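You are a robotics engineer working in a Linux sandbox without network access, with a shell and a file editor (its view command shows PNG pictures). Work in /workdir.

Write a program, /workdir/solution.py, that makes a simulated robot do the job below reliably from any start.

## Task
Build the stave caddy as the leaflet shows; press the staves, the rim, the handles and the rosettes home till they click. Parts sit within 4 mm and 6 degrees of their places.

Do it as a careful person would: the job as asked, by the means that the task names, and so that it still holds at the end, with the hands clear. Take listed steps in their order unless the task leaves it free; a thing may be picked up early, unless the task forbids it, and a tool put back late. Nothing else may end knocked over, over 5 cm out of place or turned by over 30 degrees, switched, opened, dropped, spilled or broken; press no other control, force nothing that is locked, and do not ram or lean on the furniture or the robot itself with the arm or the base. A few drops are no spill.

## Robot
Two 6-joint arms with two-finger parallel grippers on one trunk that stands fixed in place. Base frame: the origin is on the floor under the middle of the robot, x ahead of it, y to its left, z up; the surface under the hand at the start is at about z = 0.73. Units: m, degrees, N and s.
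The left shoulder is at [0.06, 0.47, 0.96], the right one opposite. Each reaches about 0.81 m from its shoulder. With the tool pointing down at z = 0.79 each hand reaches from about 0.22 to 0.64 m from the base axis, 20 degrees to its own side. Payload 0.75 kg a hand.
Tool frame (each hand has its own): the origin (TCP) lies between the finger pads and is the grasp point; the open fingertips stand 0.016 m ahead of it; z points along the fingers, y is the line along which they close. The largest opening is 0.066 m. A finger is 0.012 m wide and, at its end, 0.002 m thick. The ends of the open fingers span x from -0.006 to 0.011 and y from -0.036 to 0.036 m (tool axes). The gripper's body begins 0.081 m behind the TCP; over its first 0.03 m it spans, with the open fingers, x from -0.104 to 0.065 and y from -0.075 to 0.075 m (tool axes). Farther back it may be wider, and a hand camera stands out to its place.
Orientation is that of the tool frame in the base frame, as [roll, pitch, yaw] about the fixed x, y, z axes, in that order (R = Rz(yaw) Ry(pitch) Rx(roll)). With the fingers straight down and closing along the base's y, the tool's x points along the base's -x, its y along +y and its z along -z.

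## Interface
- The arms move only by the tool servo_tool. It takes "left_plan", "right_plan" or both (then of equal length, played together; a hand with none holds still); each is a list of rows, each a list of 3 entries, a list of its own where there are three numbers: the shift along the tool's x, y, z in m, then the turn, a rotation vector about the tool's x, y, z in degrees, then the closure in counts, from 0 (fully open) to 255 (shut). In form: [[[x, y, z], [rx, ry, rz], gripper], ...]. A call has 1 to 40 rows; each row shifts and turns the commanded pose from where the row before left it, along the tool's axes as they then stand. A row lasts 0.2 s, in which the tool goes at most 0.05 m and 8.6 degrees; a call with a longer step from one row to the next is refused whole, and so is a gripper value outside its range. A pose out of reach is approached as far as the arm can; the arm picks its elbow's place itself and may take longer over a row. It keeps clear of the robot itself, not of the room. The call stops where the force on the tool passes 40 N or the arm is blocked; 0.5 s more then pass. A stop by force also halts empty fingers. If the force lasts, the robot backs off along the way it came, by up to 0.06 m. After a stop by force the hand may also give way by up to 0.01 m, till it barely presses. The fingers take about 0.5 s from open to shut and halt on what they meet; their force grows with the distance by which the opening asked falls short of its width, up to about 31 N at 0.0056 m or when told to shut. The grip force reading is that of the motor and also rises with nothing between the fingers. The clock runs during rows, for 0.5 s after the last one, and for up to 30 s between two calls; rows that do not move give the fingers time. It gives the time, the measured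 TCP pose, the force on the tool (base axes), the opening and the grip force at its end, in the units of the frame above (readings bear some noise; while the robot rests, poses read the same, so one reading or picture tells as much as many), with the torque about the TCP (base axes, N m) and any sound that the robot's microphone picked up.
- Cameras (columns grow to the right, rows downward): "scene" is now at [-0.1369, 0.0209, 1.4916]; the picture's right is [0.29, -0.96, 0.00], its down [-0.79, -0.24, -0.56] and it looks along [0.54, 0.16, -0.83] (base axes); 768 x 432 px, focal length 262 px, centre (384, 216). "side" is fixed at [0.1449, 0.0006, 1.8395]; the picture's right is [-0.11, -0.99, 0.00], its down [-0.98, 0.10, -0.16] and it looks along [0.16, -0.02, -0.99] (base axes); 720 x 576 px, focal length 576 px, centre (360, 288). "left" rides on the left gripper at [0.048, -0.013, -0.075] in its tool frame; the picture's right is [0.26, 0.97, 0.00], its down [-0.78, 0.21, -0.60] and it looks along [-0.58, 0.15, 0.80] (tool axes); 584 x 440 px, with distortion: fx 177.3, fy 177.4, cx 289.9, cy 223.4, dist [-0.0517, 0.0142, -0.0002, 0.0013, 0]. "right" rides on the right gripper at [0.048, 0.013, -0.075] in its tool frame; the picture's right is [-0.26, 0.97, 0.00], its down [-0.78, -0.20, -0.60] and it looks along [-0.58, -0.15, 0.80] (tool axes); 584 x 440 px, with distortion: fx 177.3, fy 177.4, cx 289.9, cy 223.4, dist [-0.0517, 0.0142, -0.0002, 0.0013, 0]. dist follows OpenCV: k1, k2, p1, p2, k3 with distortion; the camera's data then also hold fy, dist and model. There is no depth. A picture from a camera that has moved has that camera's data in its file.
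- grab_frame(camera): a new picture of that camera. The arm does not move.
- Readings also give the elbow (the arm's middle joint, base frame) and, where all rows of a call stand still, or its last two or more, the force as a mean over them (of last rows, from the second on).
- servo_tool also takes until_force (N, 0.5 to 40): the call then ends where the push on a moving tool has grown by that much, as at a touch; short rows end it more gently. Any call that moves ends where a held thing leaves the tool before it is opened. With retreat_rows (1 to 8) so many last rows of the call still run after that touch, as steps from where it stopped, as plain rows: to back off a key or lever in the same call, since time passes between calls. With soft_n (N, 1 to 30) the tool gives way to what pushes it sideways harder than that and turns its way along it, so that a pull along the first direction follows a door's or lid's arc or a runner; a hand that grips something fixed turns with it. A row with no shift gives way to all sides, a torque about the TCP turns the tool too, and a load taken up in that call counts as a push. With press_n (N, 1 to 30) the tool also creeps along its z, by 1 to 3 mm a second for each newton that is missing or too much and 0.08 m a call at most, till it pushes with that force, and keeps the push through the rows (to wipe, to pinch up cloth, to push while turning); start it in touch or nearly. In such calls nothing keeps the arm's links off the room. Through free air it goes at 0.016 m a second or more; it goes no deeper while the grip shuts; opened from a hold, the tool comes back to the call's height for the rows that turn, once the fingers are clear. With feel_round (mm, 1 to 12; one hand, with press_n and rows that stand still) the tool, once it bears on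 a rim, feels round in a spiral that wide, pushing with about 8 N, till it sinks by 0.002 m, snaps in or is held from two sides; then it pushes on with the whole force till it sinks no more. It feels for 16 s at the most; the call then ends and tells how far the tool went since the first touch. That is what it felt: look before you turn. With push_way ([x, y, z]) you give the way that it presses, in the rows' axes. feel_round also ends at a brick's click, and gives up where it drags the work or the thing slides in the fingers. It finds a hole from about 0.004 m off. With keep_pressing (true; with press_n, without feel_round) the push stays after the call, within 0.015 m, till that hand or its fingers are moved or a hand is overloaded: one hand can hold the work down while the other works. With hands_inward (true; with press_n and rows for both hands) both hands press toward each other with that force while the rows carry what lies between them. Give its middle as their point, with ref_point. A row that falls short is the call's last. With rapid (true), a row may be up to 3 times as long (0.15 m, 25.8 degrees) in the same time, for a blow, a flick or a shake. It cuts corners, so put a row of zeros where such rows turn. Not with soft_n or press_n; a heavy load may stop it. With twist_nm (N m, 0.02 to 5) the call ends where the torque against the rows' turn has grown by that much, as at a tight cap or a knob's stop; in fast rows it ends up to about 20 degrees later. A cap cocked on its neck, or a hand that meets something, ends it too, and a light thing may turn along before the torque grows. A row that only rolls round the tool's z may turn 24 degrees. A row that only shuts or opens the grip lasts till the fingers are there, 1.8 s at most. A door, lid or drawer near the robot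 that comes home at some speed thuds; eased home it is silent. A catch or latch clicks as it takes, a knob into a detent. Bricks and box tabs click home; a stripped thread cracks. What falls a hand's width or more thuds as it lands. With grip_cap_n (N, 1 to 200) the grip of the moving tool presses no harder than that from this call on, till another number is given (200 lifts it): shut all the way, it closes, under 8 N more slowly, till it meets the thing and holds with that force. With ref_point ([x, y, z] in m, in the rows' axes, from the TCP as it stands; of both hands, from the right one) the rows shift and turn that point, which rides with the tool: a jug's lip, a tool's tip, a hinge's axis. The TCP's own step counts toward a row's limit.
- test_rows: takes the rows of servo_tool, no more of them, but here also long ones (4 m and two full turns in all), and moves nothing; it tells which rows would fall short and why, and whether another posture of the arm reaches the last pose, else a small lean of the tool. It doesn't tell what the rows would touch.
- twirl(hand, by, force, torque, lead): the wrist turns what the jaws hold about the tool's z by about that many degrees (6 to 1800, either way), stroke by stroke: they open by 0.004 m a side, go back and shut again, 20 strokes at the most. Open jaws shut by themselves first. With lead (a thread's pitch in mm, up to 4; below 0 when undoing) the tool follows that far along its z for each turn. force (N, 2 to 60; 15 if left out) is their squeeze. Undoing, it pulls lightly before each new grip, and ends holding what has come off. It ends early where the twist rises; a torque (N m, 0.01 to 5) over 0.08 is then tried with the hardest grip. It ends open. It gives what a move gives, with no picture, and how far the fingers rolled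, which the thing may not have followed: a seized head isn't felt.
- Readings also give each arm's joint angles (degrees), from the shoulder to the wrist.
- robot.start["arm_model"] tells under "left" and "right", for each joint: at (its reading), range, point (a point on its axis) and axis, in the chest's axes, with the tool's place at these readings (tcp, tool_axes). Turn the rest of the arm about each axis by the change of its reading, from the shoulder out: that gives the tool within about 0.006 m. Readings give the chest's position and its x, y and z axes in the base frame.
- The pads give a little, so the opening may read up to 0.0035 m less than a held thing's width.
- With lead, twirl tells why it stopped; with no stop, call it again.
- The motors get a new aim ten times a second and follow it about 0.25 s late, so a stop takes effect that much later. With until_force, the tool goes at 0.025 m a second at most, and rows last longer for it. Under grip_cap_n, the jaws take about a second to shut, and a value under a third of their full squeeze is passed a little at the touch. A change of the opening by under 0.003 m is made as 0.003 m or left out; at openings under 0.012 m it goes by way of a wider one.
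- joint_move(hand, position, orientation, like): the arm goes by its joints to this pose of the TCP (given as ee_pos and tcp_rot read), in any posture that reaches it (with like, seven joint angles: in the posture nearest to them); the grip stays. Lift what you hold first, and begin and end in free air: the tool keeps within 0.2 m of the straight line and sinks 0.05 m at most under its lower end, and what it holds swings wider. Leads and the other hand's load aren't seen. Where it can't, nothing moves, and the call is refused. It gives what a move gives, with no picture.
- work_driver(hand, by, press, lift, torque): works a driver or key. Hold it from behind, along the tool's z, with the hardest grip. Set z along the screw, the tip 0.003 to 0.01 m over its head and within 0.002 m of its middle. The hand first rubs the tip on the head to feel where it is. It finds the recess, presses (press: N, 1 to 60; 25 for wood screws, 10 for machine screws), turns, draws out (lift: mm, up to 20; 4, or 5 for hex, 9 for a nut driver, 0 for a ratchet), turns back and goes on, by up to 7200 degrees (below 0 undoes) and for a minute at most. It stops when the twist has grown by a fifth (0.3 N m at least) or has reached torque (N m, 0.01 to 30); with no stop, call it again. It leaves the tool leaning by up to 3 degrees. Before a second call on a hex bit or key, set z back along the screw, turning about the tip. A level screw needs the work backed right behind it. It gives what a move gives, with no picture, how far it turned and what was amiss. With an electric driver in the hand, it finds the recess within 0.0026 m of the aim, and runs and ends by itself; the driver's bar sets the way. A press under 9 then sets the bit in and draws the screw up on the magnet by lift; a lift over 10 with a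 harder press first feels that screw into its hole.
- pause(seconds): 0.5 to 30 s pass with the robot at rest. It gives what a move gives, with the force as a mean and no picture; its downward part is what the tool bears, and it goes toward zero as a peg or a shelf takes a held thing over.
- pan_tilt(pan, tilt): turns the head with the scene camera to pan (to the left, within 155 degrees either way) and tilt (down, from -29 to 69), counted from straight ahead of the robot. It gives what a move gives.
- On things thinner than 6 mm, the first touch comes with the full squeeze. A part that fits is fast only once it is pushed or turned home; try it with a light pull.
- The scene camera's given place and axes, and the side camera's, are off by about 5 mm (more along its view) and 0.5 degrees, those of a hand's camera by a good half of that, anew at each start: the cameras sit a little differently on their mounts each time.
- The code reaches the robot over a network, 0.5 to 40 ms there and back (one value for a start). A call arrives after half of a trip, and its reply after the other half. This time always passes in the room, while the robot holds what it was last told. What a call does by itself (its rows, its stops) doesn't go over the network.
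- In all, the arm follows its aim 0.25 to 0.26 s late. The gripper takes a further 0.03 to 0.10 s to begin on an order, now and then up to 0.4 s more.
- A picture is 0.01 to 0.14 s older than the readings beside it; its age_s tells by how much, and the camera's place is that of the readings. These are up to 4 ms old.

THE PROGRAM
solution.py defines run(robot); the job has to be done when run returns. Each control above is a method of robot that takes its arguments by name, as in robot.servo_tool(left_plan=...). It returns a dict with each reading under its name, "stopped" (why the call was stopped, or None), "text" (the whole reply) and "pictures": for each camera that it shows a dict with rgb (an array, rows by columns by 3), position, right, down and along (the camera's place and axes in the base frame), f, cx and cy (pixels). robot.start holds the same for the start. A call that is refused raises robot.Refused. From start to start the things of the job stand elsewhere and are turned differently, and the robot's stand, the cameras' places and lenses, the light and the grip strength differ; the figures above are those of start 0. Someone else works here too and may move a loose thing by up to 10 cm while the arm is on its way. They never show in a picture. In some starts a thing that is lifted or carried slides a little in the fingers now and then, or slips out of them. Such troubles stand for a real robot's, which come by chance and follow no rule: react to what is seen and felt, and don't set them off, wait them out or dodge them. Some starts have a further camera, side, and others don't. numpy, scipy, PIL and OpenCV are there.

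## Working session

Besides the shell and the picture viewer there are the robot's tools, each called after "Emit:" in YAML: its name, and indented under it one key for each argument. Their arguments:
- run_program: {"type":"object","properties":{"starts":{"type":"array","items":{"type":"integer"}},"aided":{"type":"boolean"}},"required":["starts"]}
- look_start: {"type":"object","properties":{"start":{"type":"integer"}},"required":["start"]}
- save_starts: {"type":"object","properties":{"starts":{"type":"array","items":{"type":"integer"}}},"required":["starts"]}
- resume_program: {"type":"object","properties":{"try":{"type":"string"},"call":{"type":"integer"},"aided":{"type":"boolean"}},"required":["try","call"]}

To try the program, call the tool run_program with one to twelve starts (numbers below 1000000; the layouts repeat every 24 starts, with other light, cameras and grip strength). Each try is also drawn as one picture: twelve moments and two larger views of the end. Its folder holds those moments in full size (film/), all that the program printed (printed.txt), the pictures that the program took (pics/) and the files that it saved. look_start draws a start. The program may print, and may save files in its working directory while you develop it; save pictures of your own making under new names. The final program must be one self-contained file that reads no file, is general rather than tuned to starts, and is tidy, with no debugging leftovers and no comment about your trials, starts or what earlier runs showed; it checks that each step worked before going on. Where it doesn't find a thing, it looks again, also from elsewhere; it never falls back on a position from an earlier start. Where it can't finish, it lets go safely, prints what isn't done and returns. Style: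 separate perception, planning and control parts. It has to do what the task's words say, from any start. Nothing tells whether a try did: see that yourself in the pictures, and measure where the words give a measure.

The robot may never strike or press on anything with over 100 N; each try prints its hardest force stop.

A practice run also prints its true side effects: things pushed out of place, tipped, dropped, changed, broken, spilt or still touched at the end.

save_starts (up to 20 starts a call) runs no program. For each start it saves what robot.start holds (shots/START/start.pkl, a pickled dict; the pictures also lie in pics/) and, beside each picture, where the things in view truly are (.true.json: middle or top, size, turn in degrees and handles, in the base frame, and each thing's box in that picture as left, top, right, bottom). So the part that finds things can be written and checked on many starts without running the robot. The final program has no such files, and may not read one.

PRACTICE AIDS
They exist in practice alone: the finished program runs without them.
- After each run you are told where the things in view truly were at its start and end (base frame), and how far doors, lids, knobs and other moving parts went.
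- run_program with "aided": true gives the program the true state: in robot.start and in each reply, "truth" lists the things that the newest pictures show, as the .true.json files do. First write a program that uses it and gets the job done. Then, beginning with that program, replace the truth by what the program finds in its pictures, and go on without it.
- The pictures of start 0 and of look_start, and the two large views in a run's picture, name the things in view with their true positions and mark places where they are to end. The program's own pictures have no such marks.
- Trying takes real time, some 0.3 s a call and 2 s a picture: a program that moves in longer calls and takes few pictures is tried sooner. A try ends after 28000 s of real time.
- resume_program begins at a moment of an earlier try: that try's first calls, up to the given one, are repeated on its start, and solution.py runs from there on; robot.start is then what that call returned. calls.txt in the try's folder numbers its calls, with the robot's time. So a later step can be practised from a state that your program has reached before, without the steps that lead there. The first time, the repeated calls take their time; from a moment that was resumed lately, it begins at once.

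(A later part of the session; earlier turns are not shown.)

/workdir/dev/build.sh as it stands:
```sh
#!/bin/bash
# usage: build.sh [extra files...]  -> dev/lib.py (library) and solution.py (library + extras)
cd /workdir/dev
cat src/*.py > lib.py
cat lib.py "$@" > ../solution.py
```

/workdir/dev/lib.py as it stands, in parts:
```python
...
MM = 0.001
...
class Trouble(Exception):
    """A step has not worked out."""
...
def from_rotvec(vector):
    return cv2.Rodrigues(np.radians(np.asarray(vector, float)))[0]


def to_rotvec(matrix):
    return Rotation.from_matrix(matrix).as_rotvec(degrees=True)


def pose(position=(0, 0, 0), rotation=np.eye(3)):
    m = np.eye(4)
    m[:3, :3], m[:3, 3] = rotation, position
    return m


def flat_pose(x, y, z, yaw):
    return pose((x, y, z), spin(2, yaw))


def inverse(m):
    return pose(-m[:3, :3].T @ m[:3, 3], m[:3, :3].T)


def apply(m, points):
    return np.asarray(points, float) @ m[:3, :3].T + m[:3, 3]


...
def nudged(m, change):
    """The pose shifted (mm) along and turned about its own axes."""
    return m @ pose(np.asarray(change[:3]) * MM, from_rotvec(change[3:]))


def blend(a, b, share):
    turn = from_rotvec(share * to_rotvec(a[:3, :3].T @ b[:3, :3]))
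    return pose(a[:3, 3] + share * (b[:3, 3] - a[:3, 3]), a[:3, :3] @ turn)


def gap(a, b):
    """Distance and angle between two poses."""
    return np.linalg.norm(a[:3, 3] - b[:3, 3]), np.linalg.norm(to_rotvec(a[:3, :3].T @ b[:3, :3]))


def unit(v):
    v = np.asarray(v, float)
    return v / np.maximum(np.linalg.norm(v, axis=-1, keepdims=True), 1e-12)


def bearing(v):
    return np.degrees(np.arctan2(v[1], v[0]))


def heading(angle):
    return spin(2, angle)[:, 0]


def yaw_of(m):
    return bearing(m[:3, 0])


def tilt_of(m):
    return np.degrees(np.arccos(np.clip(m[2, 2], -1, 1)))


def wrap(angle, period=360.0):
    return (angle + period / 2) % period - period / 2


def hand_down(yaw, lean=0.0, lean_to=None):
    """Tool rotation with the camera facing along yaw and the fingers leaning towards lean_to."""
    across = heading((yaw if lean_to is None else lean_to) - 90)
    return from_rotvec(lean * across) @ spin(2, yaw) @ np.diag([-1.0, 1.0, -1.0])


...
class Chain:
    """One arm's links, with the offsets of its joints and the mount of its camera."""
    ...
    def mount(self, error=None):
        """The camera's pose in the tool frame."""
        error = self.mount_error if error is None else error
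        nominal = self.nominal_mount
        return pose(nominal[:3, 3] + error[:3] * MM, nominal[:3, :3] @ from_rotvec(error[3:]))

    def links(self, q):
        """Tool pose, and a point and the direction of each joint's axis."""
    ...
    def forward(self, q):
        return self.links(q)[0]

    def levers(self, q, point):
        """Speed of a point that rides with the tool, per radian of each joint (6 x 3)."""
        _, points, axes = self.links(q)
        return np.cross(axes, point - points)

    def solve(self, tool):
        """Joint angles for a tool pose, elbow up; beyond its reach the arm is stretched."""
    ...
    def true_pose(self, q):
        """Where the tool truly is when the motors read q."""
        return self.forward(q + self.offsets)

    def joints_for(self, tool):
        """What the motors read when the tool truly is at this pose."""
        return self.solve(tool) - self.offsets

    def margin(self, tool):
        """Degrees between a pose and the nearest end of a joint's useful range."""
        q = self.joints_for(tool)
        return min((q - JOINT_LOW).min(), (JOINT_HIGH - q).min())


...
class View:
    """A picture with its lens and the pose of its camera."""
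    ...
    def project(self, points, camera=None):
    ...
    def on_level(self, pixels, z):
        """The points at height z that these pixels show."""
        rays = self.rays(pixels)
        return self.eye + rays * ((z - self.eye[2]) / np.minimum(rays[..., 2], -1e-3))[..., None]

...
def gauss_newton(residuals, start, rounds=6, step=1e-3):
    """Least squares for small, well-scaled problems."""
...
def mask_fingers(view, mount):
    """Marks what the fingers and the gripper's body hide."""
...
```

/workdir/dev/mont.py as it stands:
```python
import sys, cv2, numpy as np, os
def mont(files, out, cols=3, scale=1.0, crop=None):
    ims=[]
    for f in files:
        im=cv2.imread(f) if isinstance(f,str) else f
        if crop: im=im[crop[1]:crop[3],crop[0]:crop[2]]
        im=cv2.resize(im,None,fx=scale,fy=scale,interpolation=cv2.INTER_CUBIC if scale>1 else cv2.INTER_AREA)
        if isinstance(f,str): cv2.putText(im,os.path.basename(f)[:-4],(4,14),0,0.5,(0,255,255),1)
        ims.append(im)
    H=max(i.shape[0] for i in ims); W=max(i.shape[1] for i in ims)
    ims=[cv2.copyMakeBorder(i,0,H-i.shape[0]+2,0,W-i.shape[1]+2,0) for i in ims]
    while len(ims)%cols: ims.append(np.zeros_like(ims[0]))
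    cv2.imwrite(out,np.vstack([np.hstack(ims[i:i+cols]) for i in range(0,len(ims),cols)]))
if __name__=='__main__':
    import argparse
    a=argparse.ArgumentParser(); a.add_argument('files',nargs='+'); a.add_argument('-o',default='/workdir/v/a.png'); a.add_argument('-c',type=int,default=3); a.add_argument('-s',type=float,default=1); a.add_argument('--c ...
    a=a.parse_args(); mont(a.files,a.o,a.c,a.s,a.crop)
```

```bash
cd /workdir/dev; cat cal3.py cal4.py; cat t1.py; ls ../runs ../runs/003_start0 ../runs/003_start0/pics ../start0/pics; cat ../shots/0/pics/*scene*.true.json | head -60
```

```text
from lib import *
import pickle,sys
np.set_printoptions(suppress=True,linewidth=220,precision=2)
import geo
def readpose(r,h): return pose(r[h+'_ee_pos'],Rotation.from_euler('xyz',r[h+'_tcp_rot'],degrees=True).as_matrix())
data={}
for run in ['004_start0','004_start14','004_start2']:
    L=pickle.load(open(f'/workdir/runs/{run}/log.pkl','rb'))
    for h in ('right','left'):
        ch=Chain(h); V=[]
        for tag,hh,r,last in L:
            if hh!=h: continue
            q=ch.solve(readpose(last,h)); v=View(r['pictures'][h],None,q,last[h+'_width']); v.r=r; v.last=last; V.append(v)
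        print(run,h,'q err',np.abs([v.joints-np.delete(v.last[h+'_joint angles'],2) for v in V]).mean(0), 'mount',np.mean([to_rotvec((ch.forward(v.joints)@ch.mount())[:3,:3].T@v.camera[:3,:3]) for v in V],0))
        for sub in (V[:1],V[:6],V[6:12],V):
            e,out=sight_fingers(ch,sub); print('   ',e,out[2].mean(),np.abs(finger_errors(ch,out,e)).mean())
        ch.mount_error=e
        t=[t for t in V[0].r['truth'] if 'base' in t['name']][0]; B=flat_pose(*t['centre'][:2],0.748,t['yaw']); X=apply(B,geo.HOLES)
        if run=='004_start0' and h=='right': ch.offsets=np.array([0,0,-1,-4,4,6.])
        obs=[]
        for v in V:
            p=dict(v.r['pictures'][h])
            m=None
            for off in (ch.offsets,[0,0,-1,4,4,6.],[0,0,1,4,-4,6.],[0,0,-1,-4,-4,6.]):
                c=ch.forward(v.joints+off)@ch.mount(); p.update(position=c[:3,3],right=c[:3,0],down=c[:3,1],along=c[:3,2])
                m=geo.match(p,X,geo.blobs(p['rgb']))
                if m and m[2].sum()>7 and m[1]<0.2: v.rgb=None; v.free=None; v.r=None; obs.append((v,geo.HOLES[m[2]],m[3])); break
        out[0].rgb=None
        data[run,h]=(obs,out,e,B); print('    n',len(obs))
pickle.dump(data,open('cal3.pkl','wb'))
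from lib import *
import pickle,sys
from cal2 import grav
np.set_printoptions(suppress=True,linewidth=220,precision=2)
data=pickle.load(open('cal3.pkl','rb'))
for (run,h),(obs,out,e0,B) in data.items():
    ch=Chain(h)
    # single-view poses relative to base
    G=[grav(h,v.joints) for v,_,_ in obs]
    dirs=[np.sign(obs[i][0].joints-obs[i-1][0].joints) for i in range(len(obs))]
    print(run,h)
    for name in ('off','grav','dir','ecc','all'):
        def q_of(x,i):
            q=obs[i][0].joints; dq=x[:6].copy()
            if name in('grav','all'): dq+=x[16:22]*(G[i]-np.mean(G,0))
            if name in('dir','all'): dq+=x[22:28]*dirs[i]
            if name in('ecc','all'): dq+=x[28:34]*np.sin(np.radians(q))+x[34:40]*np.cos(np.radians(q))
            return q+dq
        def cam(x,i): return ch.forward(q_of(x,i))@ch.mount(x[6:12])
        def base(x): return nudged(B,[*x[12:15],0,0,x[15]])
        def res(x):
            r=[(v.project(apply(base(x),H),cam(x,i))-uv).ravel()/0.5 for i,(v,H,uv) in enumerate(obs)]
            return np.concatenate(r+[finger_errors(ch,out,x[6:12])*2,x[:6]/4,x[6:12]/MOUNT_SPREAD,x[12:16]/[.5,.5,.5,.5],x[16:]/2])
        x=np.zeros(40); x[6:12]=e0
        x=gauss_newton(res,x,8)
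        E=[]
        for i,(v,H,uv) in enumerate(obs):
            c=cam(x,i); X=apply(base(x),H)
            d=gauss_newton(lambda d:(v.project(apply(nudged(base(x),d),H),c)-uv).ravel(),np.zeros(6)); E.append(d)
        print('  ',name,'rms',np.sqrt(np.mean(np.square(E),0)),'off',x[:6],'dm',x[6:12]-e0,'B',x[12:16], x[16:22] if name=='grav' else x[22:28] if name=='dir' else x[28:] if name=='ecc' else '')
from lib import *
import pickle,os,geo,time
np.set_printoptions(suppress=True,linewidth=220,precision=2)
L,E=pickle.load(open('fing.pkl','rb'))
for s in sorted(os.listdir('/workdir/shots'),key=int):
    d=geo.start(s)
    for h in ('left','right'):
        ch=Chain(h); v=View(d['pictures'][h],None,None,d[h+'_width']); t=time.time(); e,out=sight_fingers(ch,[v])
        if np.abs(e[:3]-E[s+h][3:]).max()>0.7: print(s,h,e,E[s+h][3:],out[2].mean(),np.abs(finger_errors(ch,out,e)).mean(),time.time()-t)
../runs:
003_start0
004_start0
004_start14
004_start2
005_start0
005_start2

../runs/003_start0:
calls.txt
film
film.png
log.pkl
pics
printed.txt
solution.py

../runs/003_start0/pics:
000_left.json
000_left.png
000_right.json
000_right.png
000_scene.json
000_scene.png
000_side.json
000_side.png
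028_left.json
028_left.png
030_left.json
030_left.png
033_left.json
033_left.png
036_right.json
036_right.png
039_right.json
039_right.png
041_right.json
041_right.png
043_right.json
043_right.png
045_right.json
045_right.png
048_right.json
048_right.png
051_right.json
051_right.png
053_right.json
053_right.png
056_right.json
056_right.png
058_right.json
058_right.png
060_right.json
060_right.png
062_scene.json
062_scene.png
063_side.json
063_side.png

../start0/pics:
000_left.json
000_left.png
000_right.json
000_right.png
000_scene.json
000_scene.png
000_side.json
000_side.png
{"time_s": 0.0, "things": [{"name": "drilled caddy base", "centre": [0.343, 0.019, 0.739], "size": [0.136, 0.104, 0.018], "yaw": -5.0, "tilt": 0, "foot_top_z": [0.73, 0.748], "box": [404, 206, 446, 250]}, {"name": "lining pad", "centre": [0.28, -0.36, 0.745], "size": [0.092, 0.058, 0.014], "yaw": -90.0, "tilt": 0, "foot_top_z": [0.738, 0.752], "box": [530, 261, 565, 287]}, {"name": "plaited band", "centre": [0.466, 0.233, 0.747], "size": [0.135, 0.103, 0.018], "yaw": -86.0, "tilt": 0, "foot_top_z": [0.738, 0.756], "box": [355, 171, 395, 199]}, {"name": "plaited band", "centre": [0.296, 0.382, 0.747], "size": [0.135, 0.103, 0.018], "yaw": -86.0, "tilt": 0, "foot_top_z": [0.738, 0.756], "box": [296, 196, 341, 228]}, {"name": "plaited band", "centre": [0.456, 0.393, 0.747], "size": [0.135, 0.103, 0.018], "yaw": -86.0, "tilt": 0, "foot_top_z": [0.738, 0.756], "box": [314, 165, 354, 191]}, {"name": "plaited band", "centre": [0.307, 0.223, 0.747], "size": [0.135, 0.103, 0.018], "yaw": -86.0, "tilt": 0, "foot_top_z": [0.738, 0.756], "box": [342, 204, 386, 237]}, {"name": "wooden stave", "centre": [0.475, -0.175, 0.786], "size": [0.009, 0.009, 0.096], "yaw": -90.0, "tilt": 0, "foot_top_z": [0.738, 0.834],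 "box": [487, 191, 498, 208]}, {"name": "wooden stave", "centre": [0.475, -0.225, 0.786], "size": [0.009, 0.009, 0.096], "yaw": -90.0, "tilt": 0, "foot_top_z": [0.738, 0.834], "box": [502, 195, 514, 212]}, {"name": "wooden stave", "centre": [0.475, -0.275, 0.786], "size": [0.009, 0.009, 0.096], "yaw": -90.0, "tilt": 0, "foot_top_z": [0.738, 0.834], "box": [517, 198, 531, 215]}, {"name": "wooden stave", "centre": [0.475, -0.325, 0.786], "size": [0.009, 0.009, 0.096], "yaw": -90.0, "tilt": 0, "foot_top_z": [0.738, 0.834], "box": [533, 202, 548, 218]}, {"name": "wooden stave", "centre": [0.475, -0.375, 0.786], "size": [0.009, 0.009, 0.096], "yaw": -90.0, "tilt": 0, "foot_top_z": [0.738, 0.834], "box": [548, 205, 565, 222]}, {"name": "wooden stave", "centre": [0.52, -0.175, 0.786], "size": [0.009, 0.009, 0.096], "yaw": -90.0, "tilt": 0, "foot_top_z": [0.738, 0.834], "box": [488, 181, 499, 198]}, {"name": "wooden stave", "centre": [0.52, -0.225, 0.786], "size": [0.009, 0.009, 0.096], "yaw": -90.0, "tilt": 0, "foot_top_z": [0.738, 0.834], "box": [503, 184, 515, 202]}, {"name": "wooden stave", "centre": [0.52, -0.275, 0.786], "size": [0.009, 0.009, 0.096], "yaw": -90.0, "tilt": 0, "foot_top_z": [0.738, 0.834], "box": [517, 188, 531, 205]}, {"name": "wooden stave", "centre": [0.52, -0.325, 0.786], "size": [0.009, 0.009, 0.096], "yaw": -90.0, "tilt": 0, "foot_top_z": [0.738, 0.834], "box": [533, 191, 547, 208]}, {"name": "wooden stave", "centre": [0.52, -0.375, 0.786], "size": [0.009, 0.009, 0.096], "yaw": -90.0, "tilt": 0, "foot_top_z": [0.738, 0.834], "box": [548, 194, 564, 211]}]}
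```

View /workdir/start0/pics/000_side.png

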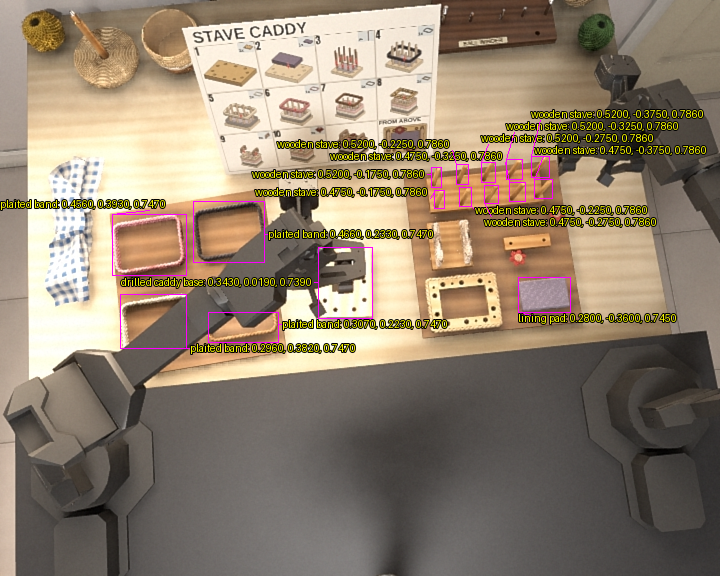

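View /workdir/start0/pics/000_scene.png

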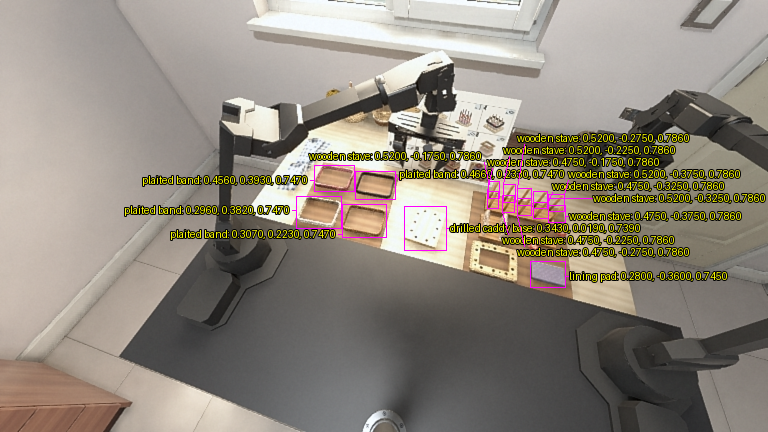

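```bash
cd /workdir/dev; python3 mont.py ../runs/003_start0/pics/0{28,30,33}_left.png ../runs/003_start0/pics/0{36,39,41,43,45,48}_right.png -o /workdir/v/a.png -c 3; python3 mont.py ../runs/003_start0/pics/0{51,53,56,58,60}_right.png -o /workdir/v/b.png -c 3
```

```text
(no output)
```

View /workdir/v/a.png

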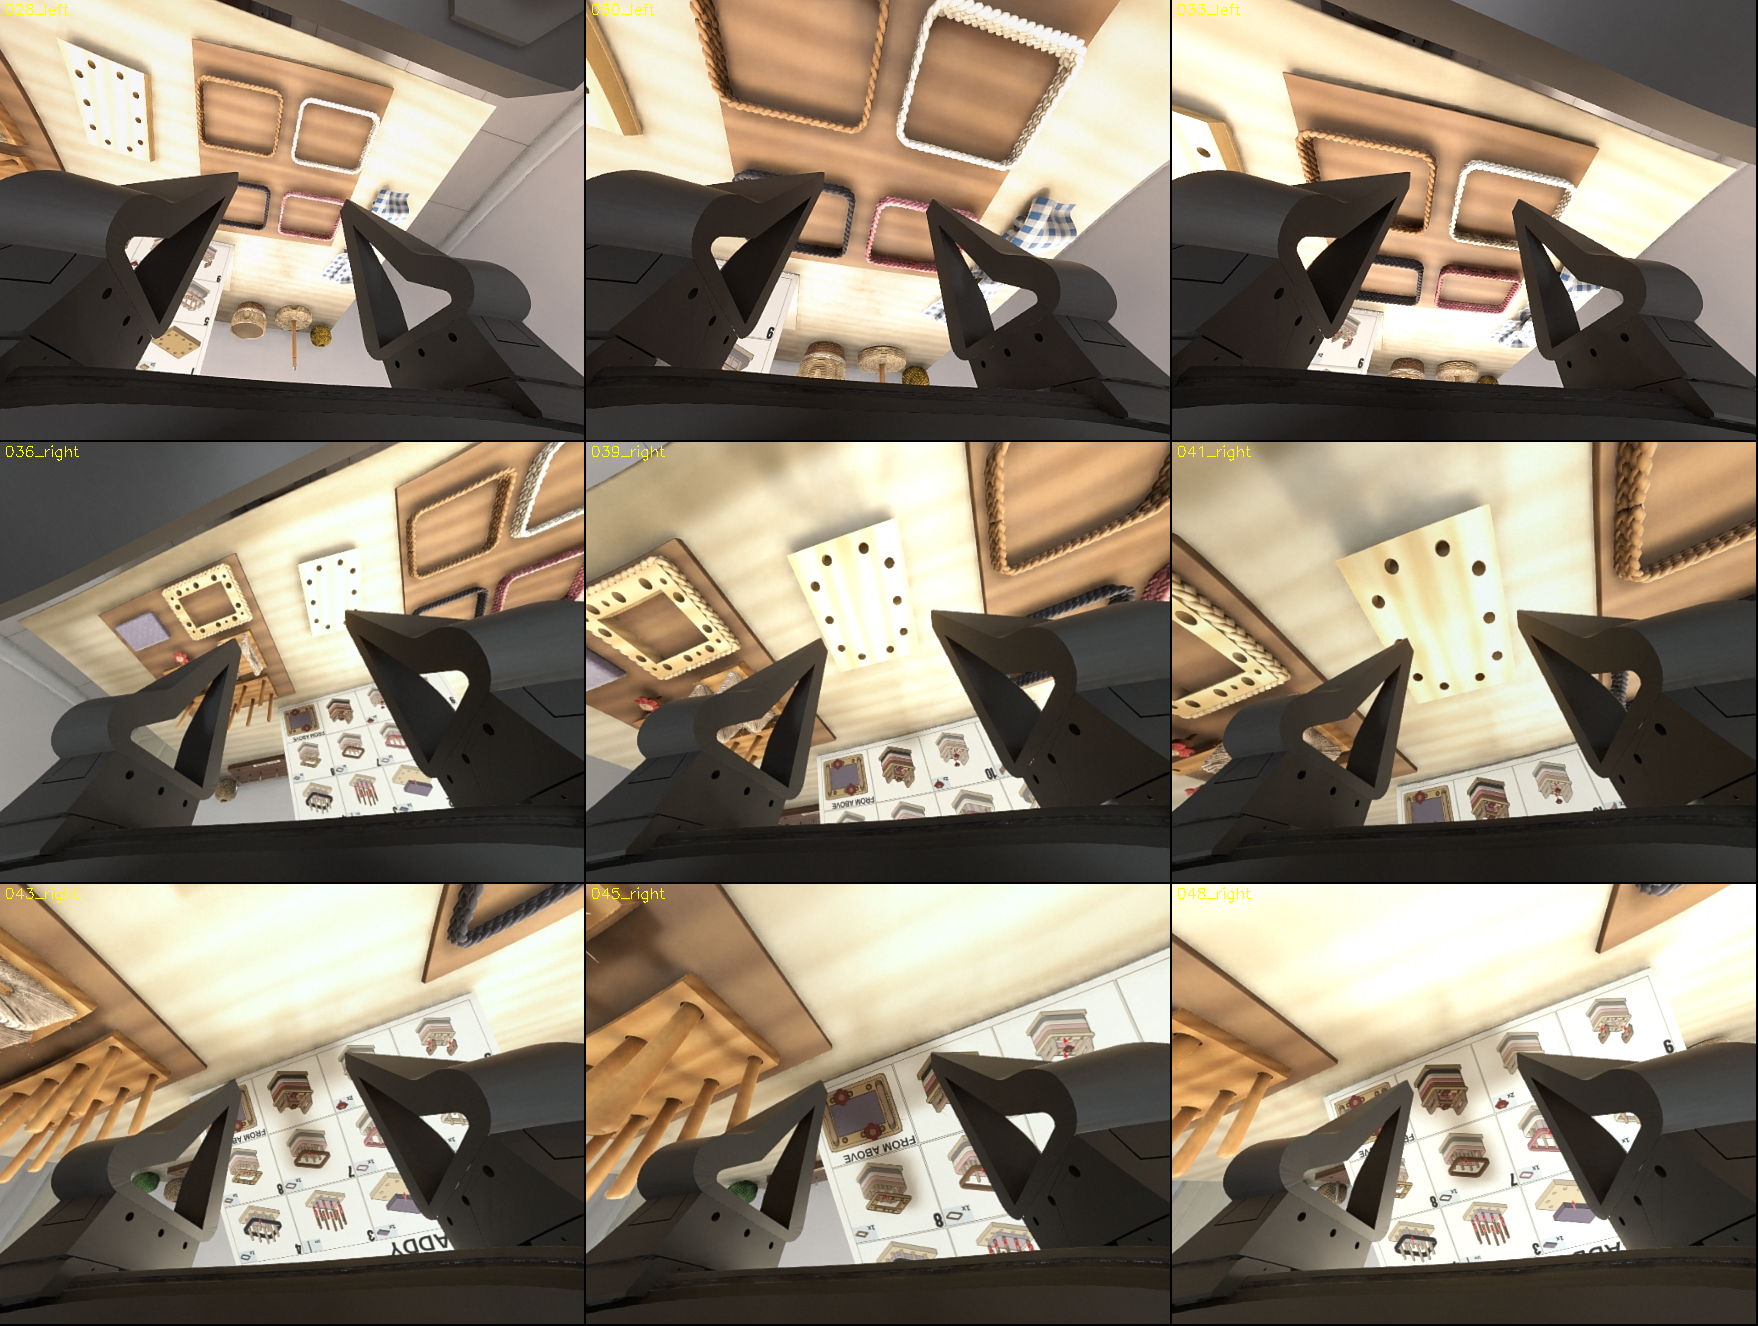

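View /workdir/v/b.png

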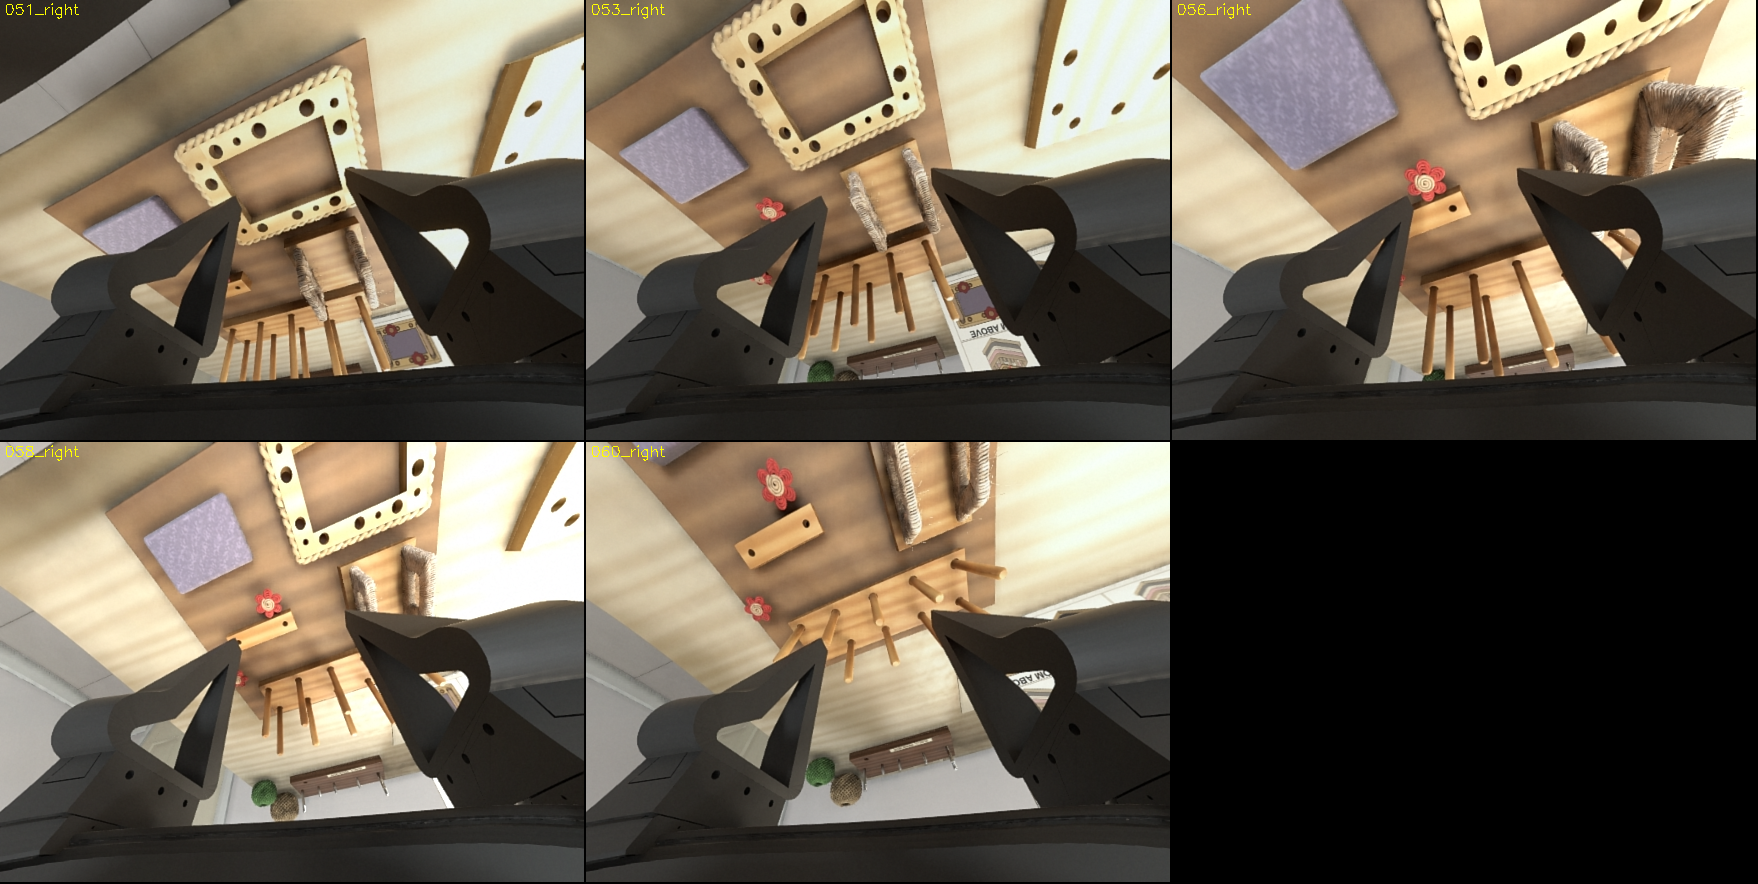

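```bash
cd /workdir/dev; df -h /workdir | tail -1; cat > an4.py <<'E'
from lib import *
import pickle
np.set_printoptions(suppress=True,linewidth=220,precision=2)
def readpose(r,h): return pose(r[h+'_ee_pos'],Rotation.from_euler('xyz',r[h+'_tcp_rot'],degrees=True).as_matrix())
for run in ('005_start0','005_start2'):
    log,pics=pickle.load(open(f'/workdir/runs/{run}/log.pkl','rb'))
    D=[];T=[]
    for tag,h,cmd,r in log:
        if h!='right': continue
        ch=Chain(h); q=ch.solve(readpose(r,h)); qc=ch.solve(pose(*cmd))
        tool,pts,ax=ch.links(q)
        tau=ch.levers(q,tool[:3,3])@np.array(r[h+'_wrist_force'])+ax@np.array(r[h+'_torque'])
        D.append(qc-q);T.append(tau)
    D=np.array(D);T=np.array(T)
    print(run,len(D))
    for j in range(6):
        A=np.c_[np.radians(D[:,j]),np.ones(len(D))]; c=np.linalg.lstsq(A,T[:,j],rcond=None)[0]
        print(j,c,np.std(T[:,j]-A@c),np.std(T[:,j]),np.percentile(D[:,j],[2,50,98]))
print(log[5][3]['text'])
E
python3 an4.py; head -5 ../runs/005_start0/calls.txt
```

```text
/dev/vda        252G  1.8G   80G   3% /
005_start0 164
0 [-20.25  -0.  ] 0.28809919135491024 0.2985078894369108 [-0.38  0.08  0.46]
1 [-11.82   0.03] 0.3808561947548165 0.40310575980672014 [-1.62 -0.66  0.5 ]
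2 [-71.03   0.07] 0.6030319788229495 0.8224439529827149 [-1.08  0.15  0.75]
3 [ 0.47 -0.01] 0.08117344796050303 0.08125002642785292 [-0.3   1.07  1.49]
4 [ 5.44 -0.01] 0.5060908325757714 0.5073282902472595 [-0.98 -0.18  0.63]
5 [-1.32 -0.01] 0.030485137415990488 0.03185144348977728 [-1.04 -0.41  0.72]
005_start2 164
0 [-23.97  -0.07] 0.25271441854046106 0.2720978579482568 [-0.49 -0.12  0.51]
1 [-9.59  0.09] 0.4149312613044662 0.42809621115438845 [-1.49 -0.6   0.48]
2 [-85.84  -0.17] 0.5182731784159211 0.8794507242582139 [-1.02  0.02  0.67]
3 [ 1.1  -0.01] 0.07845628636124255 0.07902299389807559 [-0.18  1.34  1.58]
4 [11.32 -0.  ] 0.5386667532003128 0.5403444375229917 [-0.52 -0.14  0.36]
5 [-1.83 -0.01] 0.025787777358997545 0.030697926798443485 [-1.25 -0.93  0.54]
time_s: 14.4
left_ee_pos: [0.2983, 0.399, 0.9982]
left_tcp_rot: [-179.1, -0.3, -179.8]
left_wrist_force: [0.8, -1.2, 0.0]
left_mean force: [1.37, -0.77, 0.32]
left_torque: [0.05, -0.01, 0.04]
left_width: 0.066
left_finger_force: 0.1
left_joint angles: [15.8, -19.5, 0.0, 122.0, 1.0, 77.7, 15.8]
left_elbow: [0.018, 0.4821, 1.263]
right_ee_pos: [0.3802, -0.0042, 0.8784]
right_tcp_rot: [-179.2, 24.5, -125.1]
right_wrist_force: [-1.7, -1.3, -0.3]
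right_mean force: [-1.62, -2.53, 0.4]
right_torque: [0.0, 0.0, -0.03]
right_width: 0.066
right_finger_force: 0.1
right_joint angles: [55.9, 31.9, 0.0, 82.4, -1.9, 41.4, 2.4]
right_elbow: [0.1771, -0.2972, 1.183]
chest position: [0.0001, 0.0001, 0.9599]
chest axes: [[1.0, 0.0, 0.0], [0.0, 1.0, 0.0], [0.0, 0.0, 1.0]]
head pan, tilt: [-8.2, 50.2]
1 2.5 s servo_tool
2 5.0 s servo_tool
3 6.0 s pause
4 7.6 s pause
5 10.1 s pause
```

```bash
cd /workdir/dev; cat > src/05_kit.py <<'E'

# ======================================================================================
# The kit, as the leaflet shows it
# ======================================================================================

def rectangle(x, y, z=0.0):
    return np.array([(x, y, z), (-x, y, z), (-x, -y, z), (x, -y, z)], float) * MM


TABLE, TRAY = 0.730, 0.738
BASE_TOP = 0.748
STAVE_HOLES = np.vstack([rectangle(36, 38), rectangle(54, 18), rectangle(0, 38)[::2]])
STAVE_LENGTH, STAVE_RADIUS = 96 * MM, 4.5 * MM
BAND_ORDER = ("black", "cream", "pink", "brown")
E
cat > src/30_holes.py <<'E'

# ======================================================================================
# Perception: drilled plates and the arms' calibration
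# ======================================================================================

def dark_spots(view):
    """Column, row and area of each dark, oval spot on a light ground."""
    if "spots" in view.cache:
        return view.cache["spots"]
    grey = view.rgb.mean(2)
    ground = cv2.morphologyEx(grey, cv2.MORPH_CLOSE, cv2.getStructuringElement(cv2.MORPH_ELLIPSE, (25, 25)))
    ratio = grey / np.maximum(ground, 1)
    _, labels, boxes, _ = cv2.connectedComponentsWithStats(((ratio < 0.65) & (ground > 60)).astype(np.uint8))
    spots = []
    for label, (x, y, w, h, area) in enumerate(boxes):
        if not 5 < area < 500 or min(x, y, grey.shape[1] - x - w, grey.shape[0] - y - h) < 3:
            continue
        window = np.s_[y - 2:y + h + 2, x - 2:x + w + 2]
        near = cv2.dilate((labels[window] == label).astype(np.uint8), np.ones((3, 3)))
        m = cv2.moments(np.clip((0.85 - ratio[window]) / 0.4, 0, 1) * near)
        oval = 4 * np.pi * np.sqrt(max(m["mu20"] * m["mu02"] - m["mu11"] ** 2, 1e-9)) / m["m00"]
        if m["m00"] > 0.75 * oval and view.free[window][near > 0].min() > 0:
            spots.append((x - 2 + m["m10"] / m["m00"], y - 2 + m["m01"] / m["m00"], m["m00"]))
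    view.cache["spots"] = np.array(spots).reshape(-1, 3)
    return view.cache["spots"]


def spots_on_level(view, z):
    """The dark spots as pixels, as points at height z, and their diameters there."""
    spots = dark_spots(view)
    if len(spots) == 0:
        return np.zeros((0, 2)), np.zeros((0, 3)), np.zeros(0)
    points, across, down = (view.on_level(spots[:, :2] + d, z) for d in ((0, 0), (1, 0), (0, 1)))
    sizes = np.sqrt(4 / np.pi * spots[:, 2] * np.abs(np.cross(across - points, down - points)[:, 2]))
    near = np.linalg.norm(points - view.eye, axis=1) < 0.6
    return spots[near, :2], points[near], sizes[near]


class Sighting:
    """Holes of a plate in one picture, and the plate's pose that follows from them."""

    def __init__(self, view, holes, pixels, plate):
        self.view, self.holes, self.pixels = view, holes, pixels
        self.plate = nudged(plate, gauss_newton(lambda d: self.errors(nudged(plate, d)).ravel(), np.zeros(6)))
        self.miss = np.sqrt(np.mean(self.errors(self.plate) ** 2))

    def errors(self, plate, camera=None):
        return self.view.project(apply(plate, self.holes), camera) - self.pixels


def pattern_guesses(points, pattern, slack):
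    """Placements of a flat pattern on points, the best first: which of its holes lie on which point."""
    p, m = points[:, 0] + 1j * points[:, 1], pattern[:, 0] + 1j * pattern[:, 1]
    i, j = np.nonzero(~np.eye(len(p), dtype=bool))
    guesses = []
    for a, b in itertools.combinations(range(len(m)), 2):
        scale = (p[j] - p[i]) / (m[b] - m[a])
        fits = np.abs(np.abs(scale) - 1) < slack
        if abs(m[b] - m[a]) < 0.07 or not fits.any():
            continue
        placed = p[i[fits], None] + scale[fits, None] * (m - m[a])
        distances = np.abs(placed[..., None] - p)
        scores = np.clip(1 - (distances.min(2) / 0.012) ** 2, 0, 1).sum(1)
        for k in np.argsort(-scores)[:3]:
            origin = placed[k, 0] - scale[fits][k] * m[0]
            guesses.append((scores[k], origin, np.degrees(np.angle(scale[fits][k])), distances[k]))
    guesses.sort(key=lambda g: -g[0])
    return [g[1:] for g in guesses if g[0] > 4.5]


def sight_plate(view, pattern, z, sizes, least=8):
    """Finds a plate at height z by its holes, of diameters within sizes; None if it does not show."""
    pixels, points, diameters = spots_on_level(view, z)
    fitting = (diameters > sizes[0]) & (diameters < sizes[1])
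    pixels, points = pixels[fitting], points[fitting]
    if len(points) < least:
        return None
    for origin, yaw, distances in pattern_guesses(points, pattern, 0.25)[:12]:
        plate, limit = flat_pose(origin.real, origin.imag, z, yaw), 0.009
        for _ in range(3):
            found = distances.min(1) < limit
            if found.sum() < 5:
                break
            sighting = Sighting(view, pattern[found], pixels[distances.argmin(1)[found]], plate)
            plate, limit = sighting.plate, 1.5
            distances = np.linalg.norm(view.project(apply(plate, pattern))[:, None] - pixels, axis=2)
        else:
            if found.sum() >= least and sighting.miss < 0.35 and tilt_of(plate) < 15:
                return sighting
    return None


def levelled(plate, z):
    return flat_pose(plate[0, 3], plate[1, 3], z, yaw_of(plate))


def turned_like(plate, other):
    """A plate looks the same after half a turn: of its two poses, the one nearer to the other."""
    return plate if abs(wrap(yaw_of(plate) - yaw_of(other))) < 90 else plate @ flat_pose(0, 0, 0, 180)
E
cat > src/50_control.py <<'E'

# ======================================================================================
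# Control
# ======================================================================================

STIFFNESS = np.array([43.0, 265.0, 227.0, 10.4, 37.0, 10.4])
PLAY = np.array([0.30, 0.55, 0.45, 0.10, 0.14, 0.22])
OPEN = 66 * MM


class Arm:
    """Drives one arm to true poses, allowing for the sag and the friction of its soft joints.

    Friction acts like play: a joint trails its aim by PLAY, on the side from which it came.
    """

    def __init__(self, robot, name):
        self.robot, self.name, self.chain = robot, name, Chain(name)
        self.closure = 0
        self.take(robot.start)
        self.aim, self.goal = self.joints.copy(), self.joints.copy()
        self.sag, self.side, self.strain = np.zeros(6), np.zeros(6), np.zeros(6)

    def take(self, reply):
        rotation = Rotation.from_euler("xyz", reply[self.name + "_tcp_rot"], degrees=True).as_matrix()
        self.joints = self.chain.solve(pose(reply[self.name + "_ee_pos"], rotation))
        self.width = reply[self.name + "_width"]
        self.force = np.array(reply[self.name + "_wrist_force"], float)
        self.reply = reply

    @property
    def tool(self):
        return self.chain.true_pose(self.joints)

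    @property
    def target(self):
        return self.chain.true_pose(self.goal)

    def jump(self, tool):
        """Goes to a pose by the joints, after which the robot's aim is known exactly."""
        q = self.chain.joints_for(tool)
        aim = self.chain.forward(q)
        angles = Rotation.from_matrix(aim[:3, :3]).as_euler("xyz", degrees=True)
        self.side = np.sign(q - self.joints)
        self.take(self.robot.joint_move(hand=self.name, position=aim[:3, 3].tolist(), orientation=angles.tolist(),
                                        like=np.insert(q, 2, 0.0).tolist()))
        self.aim, self.goal, self.strain = q, q.copy(), np.zeros(6)

    def send(self, aims, rest=2, **options):
        """Plays these joint aims as rows and waits for some rows more."""
        rows, last = [], self.chain.forward(self.aim)
        for aim in aims:
            start, end = last, self.chain.forward(aim)
            distance, angle = gap(start, end)
            parts = int(max(distance / 0.048, angle / 8.3)) + 1
            for k in range(parts):
                step = inverse(last) @ blend(start, end, (k + 1) / parts)
                rows.append([step[:3, 3].tolist(), to_rotvec(step[:3, :3]).tolist(), self.closure])
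                last = last @ step
            self.aim = np.array(aim)
        rows += [[[0, 0, 0], [0, 0, 0], self.closure]] * rest
        for first in range(0, len(rows), 40):
            self.take(self.robot.servo_tool(**{self.name + "_plan": rows[first:first + 40]}, **options))
            if self.reply["stopped"]:
                self.aim, self.goal, self.strain = self.joints + self.sag, self.joints.copy(), np.zeros(6)
                raise Trouble("the %s arm was stopped: %s" % (self.name, self.reply["stopped"]))

    def aims_along(self, waypoints, stride):
        """Joint aims for straight lines through the waypoints, with the play taken up."""
        aims, start = [], self.target
        for end in waypoints:
            distance, angle = gap(start, end)
            count = int(max(distance / stride, angle / 7.5)) + 1
            for k in range(count):
                q = self.chain.joints_for(blend(start, end, (k + 1) / count))
                self.side = np.clip(self.side + (q - self.goal) / 0.06, -1, 1)
                self.goal = q
                aims.append(q + self.sag + self.side * PLAY)
            start = end
        self.strain = np.zeros(6)
        return aims

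    def move(self, *waypoints, stride=0.04, rest=2, free=True):
        """Moves through the waypoints; in free air, learns from where it has got to."""
        self.send(self.aims_along(waypoints, stride), rest)
        if free:
            self.sag = np.clip(self.aim - self.joints - self.side * PLAY, -4, 4)
            self.goal = self.joints.copy()

    def settle(self, tool, point=(0, 0, 0), within=0.5 * MM, tries=6):
        """Moves until a point of the tool is where this pose puts it."""
        for _ in range(tries):
            distance = np.linalg.norm(apply(self.tool, point) - apply(tool, point))
            if distance < within and gap(self.tool, tool)[1] < 0.6:
                break
            self.move(tool, stride=0.01)

    def grip(self, width, **options):
        self.closure = int(round(np.clip(255 * (1 - width / OPEN), 0, 255)))
        self.send([], rest=4, **options)

    def press(self, tool, point, force, rows=3):
        """Holds a pose and pushes with this force (base axes) at a point of the tool."""
        aim = self.aims_along([tool], 1.0)[-1]
        levers = self.chain.levers(self.goal + self.chain.offsets, apply(tool, point))
        self.strain = np.degrees(levers @ force / STIFFNESS)
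        self.send(np.linspace(self.aim, aim + self.strain, rows + 1)[1:], rest=1)

    def look(self):
        picture = self.robot.grab_frame(camera=self.name)["pictures"][self.name]
        view = View(picture, self.tool @ self.chain.mount(), self.joints.copy(), self.width)
        mask_fingers(view, self.chain.mount())
        return view
E
cat > devlog.py <<'E'

# ---------------- development harness (not part of the final program) ----------------
import pickle, time, os, traceback
np.set_printoptions(suppress=True, linewidth=200, precision=2)
LOG = open("log.txt", "w")
REC = dict(calls=[], views=[], notes=[])
def log(*a):
    print("[%d]" % Spy.n, *a, file=LOG); LOG.flush()
class Spy:
    n = 0
    truth = {}
    def __init__(self, robot):
        self.r = robot; self.start = robot.start; self.Refused = robot.Refused
        Spy.truth = robot.start.get("truth"); Spy.last_truth = Spy.truth
    def __getattr__(self, name):
        def call(**kw):
            r = getattr(self.r, name)(**kw); Spy.n += 1
            if r.get("truth") and name == "grab_frame": Spy.last_truth = r["truth"]
            REC["calls"].append((Spy.n, name, {k: v for k, v in kw.items() if not k.endswith("_plan")}, {k: v for k, v in r.items() if k not in ("pictures",)}))
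            extra = [l for l in r.get("text", "").split("\n") if l and not l.startswith(("left_", "right_", "time_s", "chest", "head pan"))]
            if name != "grab_frame" and extra: log("   >>", " | ".join(extra)[:300])
            return r
        return call
_look, _send = Arm.look, Arm.send
def look(self, *a, **k):
    v = _look(self, *a, **k); v.n = Spy.n; v.truth = Spy.last_truth
    REC["views"].append(dict(n=Spy.n, hand=self.name, joints=v.joints, width=v.width, camera=v.camera, offsets=self.chain.offsets.copy(), mount=self.chain.mount_error.copy(), truth=Spy.last_truth))
    return v
def send(self, aims, *a, **k):
    try: _send(self, aims, *a, **k)
    finally: REC["notes"].append(("send", Spy.n, self.name, np.array(aims), self.aim.copy(), self.joints.copy(), self.goal.copy(), self.side.copy(), self.sag.copy(), self.strain.copy(), self.force.copy(), self.width))
Arm.look, Arm.send = look, send
def save_rec(): pickle.dump(REC, open("rec.pkl", "wb"))
def things(name, truth=None): return [t for t in (truth or Spy.last_truth or []) if name in t["name"]]
E
cat > off.py <<'E'
from lib import *
import pickle,json,glob,os,time
np.set_printoptions(suppress=True,linewidth=220,precision=2)
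def rundir(r): return r if os.path.isdir(r) else sorted(glob.glob(f'/workdir/runs/{r}*'))[0]
def rec(r): return pickle.load(open(rundir(r)+'/rec.pkl','rb'))
LENS=dict(f=177.3,fy=177.4,cx=289.9,cy=223.4,dist=[-0.0517,0.0142,-0.0002,0.0013,0])
import geo
_p=geo.start(0)['pictures']['right']; LENS={k:_p[k] for k in LENS}
def chain_of(d):
    ch=Chain(d['hand']); ch.offsets=d['offsets']; ch.mount_error=d['mount']; return ch
def load(r,d,ch=None):
    rgb=cv2.imread(f"{rundir(r)}/pics/{d['n']:03d}_{d['hand']}.png")[...,::-1]
    ch=ch or chain_of(d)
    v=View(dict(LENS,rgb=rgb),ch.true_pose(d['joints'])@ch.mount(),d['joints'],d['width']); mask_fingers(v,ch.mount()); v.n=d['n']; v.truth=d.get('truth'); v.chain=ch; v.hand=d['hand']
    return v
def getview(r,n,ch=None): return load(r,[d for d in rec(r)['views'] if d['n']==n][0],ch)
def bgr(v): return np.ascontiguousarray(np.clip(v.rgb if hasattr(v,'rgb') else v,0,255).astype(np.uint8)[...,::-1])
def draw(v,pts=(),scale=2,colour=(0,255,0),im=None,r=1):
    if im is None: im=cv2.resize(bgr(v),None,fx=scale,fy=scale,interpolation=cv2.INTER_CUBIC)
    for u in v.project(np.asarray(pts).reshape(-1,3)) if len(pts) else []:
        if np.abs(u).max()<2000: cv2.circle(im,tuple(int(round(c*16)) for c in (u+0.5)*scale-0.5),r*16,colour,-1,cv2.LINE_AA,4)
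    return im
def ortho(v,frame,hx,hy,res=0.25e-3):
    xs=np.arange(-hx,hx,res)+res/2; ys=np.arange(-hy,hy,res)+res/2
    P=np.stack(np.broadcast_arrays(xs[None,:],-ys[:,None],0.),-1)
    u=v.project(apply(frame,P)).astype(np.float32)
    return cv2.remap(bgr(v),u,None,cv2.INTER_CUBIC)
from mont import mont
def things(name,truth): return [t for t in truth or [] if name in t['name']]
E
cat > e1.py <<'E'

def view_pose(arm, target, distance, turn, lean, side):
    ch = arm.chain
    out = bearing(target - ch.shoulder)
    for extra in range(0, 60, 3):
        R = from_rotvec(side * heading(out)) @ hand_down(out + turn, lean + extra, out)
        eye = target - distance * R @ unit([-0.1, 0, 1])
        T = pose(eye - R @ ch.mount()[:3, 3], R)
        if ch.margin(T) > 3 and T[2, 3] > 0.865: return T
    return None

def run(robot):
    robot = Spy(robot)
    try:
        arms = {h: Arm(robot, h) for h in ("left", "right")}
        for h, a in arms.items():
            a.jump(pose([0.3, -0.4 * a.chain.side, 1.0], hand_down(20 * a.chain.side)))
            log(h, "jump", a.aim - a.joints, a.side)
        b = things("base", robot.start["truth"])[0]; P = np.array([*b["centre"][:2], BASE_TOP])
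        a = arms["right"]
        for spec in [(0.28,0,10,0),(0.2,-45,15,0),(0.2,45,15,0),(0.2,0,15,25),(0.2,0,15,-25),(0.2,0,40,0),(0.19,0,0,0)]:
            T = view_pose(a, P, *spec)
            if T is None: continue
            a.move(T); log("move", spec, a.joints - a.chain.joints_for(T), "sag", a.sag)
            for i in range(4):
                a.move(T, stride=0.01); log("   ", a.joints - a.chain.joints_for(T), a.side, np.array(gap(a.tool, T)) * [1000, 1])
            v = a.look(); s = sight_plate(v, STAVE_HOLES, BASE_TOP, (0.005, 0.012))
            log("   sight", s and (len(s.holes), s.miss, s.plate[:3, 3] * 1000, tilt_of(s.plate)))
        # survey of the right tray
        for x, y in [(0.3, -0.3), (0.45, -0.25), (0.45, -0.38), (0.3, -0.2)]:
            for spec in [(0.24, 0, 0, 0), (0.2, -50, 10, 0), (0.2, 40, 10, 0)]:
                T = view_pose(a, np.array([x + P[0] - 0.343, y, 0.75]), *spec)
                if T is None: continue
                a.move(T); log("move", spec, a.joints - a.chain.joints_for(T), "sag", a.sag)
                a.look()
    finally:
        save_rec()
E
./build.sh devlog.py e1.py
```

```text
(no output)
```

Emit:
run_program:
  starts: [0,3]
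  aided: true

```text
start 0: the program ran to its end; ended at 73 s after 56 calls; force stops 0; side effects: none; picture: runs/006_start0/film.png
truly, at the start (base frame, m): drilled caddy base middle [0.343, 0.019, 0.739], turned -5.0 degrees; lining pad middle [0.28, -0.36, 0.745], turned -90.0 degrees; plaited band middle [0.466, 0.233, 0.747], turned -86.0 degrees; plaited band middle [0.296, 0.382, 0.747], turned -86.0 degrees; plaited band middle [0.456, 0.393, 0.747], turned -86.0 degrees; plaited band middle [0.307, 0.223, 0.747], turned -86.0 degrees; wooden stave middle [0.475, -0.175, 0.786], turned -90.0 degrees; wooden stave middle [0.475, -0.225, 0.786], turned -90.0 degrees; wooden stave middle [0.475, -0.275, 0.786], turned -90.0 degrees; wooden stave middle [0.475, -0.325, 0.786], turned -90.0 degrees; wooden stave middle [0.475, -0.375, 0.786], turned -90.0 degrees; wooden stave middle [0.52, -0.175, 0.786], turned -90.0 degrees; wooden stave middle [0.52, -0.225, 0.786], turned -90.0 degrees; wooden stave middle [0.52, -0.275, 0.786], turned -90.0 degrees; wooden stave middle [0.52, -0.325, 0.786], turned -90.0 degrees; wooden stave middle [0.52, -0.375, 0.786], turned -90.0 degrees
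truly, at the end (base frame, m): drilled caddy base middle [0.343, 0.019, 0.739], turned -5.0 degrees; lining pad middle [0.28, -0.36, 0.745], turned -90.0 degrees; plaited band middle [0.466, 0.233, 0.747], turned -86.0 degrees; plaited band middle [0.296, 0.382, 0.747], turned -86.0 degrees; plaited band middle [0.456, 0.393, 0.747], turned -86.0 degrees; plaited band middle [0.307, 0.223, 0.747], turned -86.0 degrees; wooden stave middle [0.475, -0.175, 0.786], turned -90.0 degrees; wooden stave middle [0.475, -0.225, 0.786], turned -90.0 degrees; wooden stave middle [0.475, -0.275, 0.786], turned -90.0 degrees; wooden stave middle [0.475, -0.325, 0.786], turned -90.0 degrees; wooden stave middle [0.475, -0.375, 0.786], turned -90.0 degrees; wooden stave middle [0.52, -0.175, 0.786], turned -90.0 degrees; wooden stave middle [0.52, -0.225, 0.786], turned -90.0 degrees; wooden stave middle [0.52, -0.275, 0.786], turned -90.0 degrees; wooden stave middle [0.52, -0.325, 0.786], turned -90.0 degrees; wooden stave middle [0.52, -0.375, 0.786], turned -90.0 degrees

start 3: the program ran to its end; ended at 74 s after 56 calls; force stops 0; side effects: none; picture: runs/006_start3/film.png
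truly, at the start (base frame, m): drilled caddy base middle [0.406, 0.079, 0.739], turned 166.0 degrees; lining pad middle [0.273, -0.351, 0.745], turned -129.0 degrees; plaited band middle [0.449, 0.247, 0.747], turned -78.0 degrees; plaited band middle [0.291, 0.429, 0.747], turned -84.0 degrees; plaited band middle [0.524, 0.453, 0.747], turned -90.0 degrees; plaited band middle [0.307, 0.27, 0.747], turned -84.0 degrees; wooden stave middle [0.482, -0.12, 0.786], turned -91.0 degrees; wooden stave middle [0.48, -0.17, 0.786], turned -91.0 degrees; wooden stave middle [0.479, -0.22, 0.786], turned -91.0 degrees; wooden stave middle [0.478, -0.27, 0.786], turned -91.0 degrees; wooden stave middle [0.477, -0.32, 0.786], turned -91.0 degrees; wooden stave middle [0.527, -0.121, 0.786], turned -91.0 degrees; wooden stave middle [0.525, -0.171, 0.786], turned -91.0 degrees; wooden stave middle [0.524, -0.221, 0.786], turned -91.0 degrees; wooden stave middle [0.523, -0.271, 0.786], turned -91.0 degrees; wooden stave middle [0.522, -0.321, 0.786], turned -91.0 degrees
truly, at the end (base frame, m): drilled caddy base middle [0.406, 0.079, 0.739], turned 166.0 degrees; lining pad middle [0.273, -0.351, 0.745], turned -129.0 degrees; plaited band middle [0.449, 0.247, 0.747], turned -78.0 degrees; plaited band middle [0.291, 0.429, 0.747], turned -84.0 degrees; plaited band middle [0.524, 0.453, 0.747], turned -90.0 degrees; plaited band middle [0.307, 0.27, 0.747], turned -84.0 degrees; wooden stave middle [0.482, -0.12, 0.786], turned -91.0 degrees; wooden stave middle [0.48, -0.17, 0.786], turned -91.0 degrees; wooden stave middle [0.479, -0.22, 0.786], turned -91.0 degrees; wooden stave middle [0.478, -0.27, 0.786], turned -91.0 degrees; wooden stave middle [0.477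, -0.32, 0.786], turned -91.0 degrees; wooden stave middle [0.527, -0.121, 0.786], turned -91.0 degrees; wooden stave middle [0.525, -0.171, 0.786], turned -91.0 degrees; wooden stave middle [0.524, -0.221, 0.786], turned -91.0 degrees; wooden stave middle [0.523, -0.271, 0.786], turned -91.0 degrees; wooden stave middle [0.522, -0.321, 0.786], turned -91.0 degrees
```

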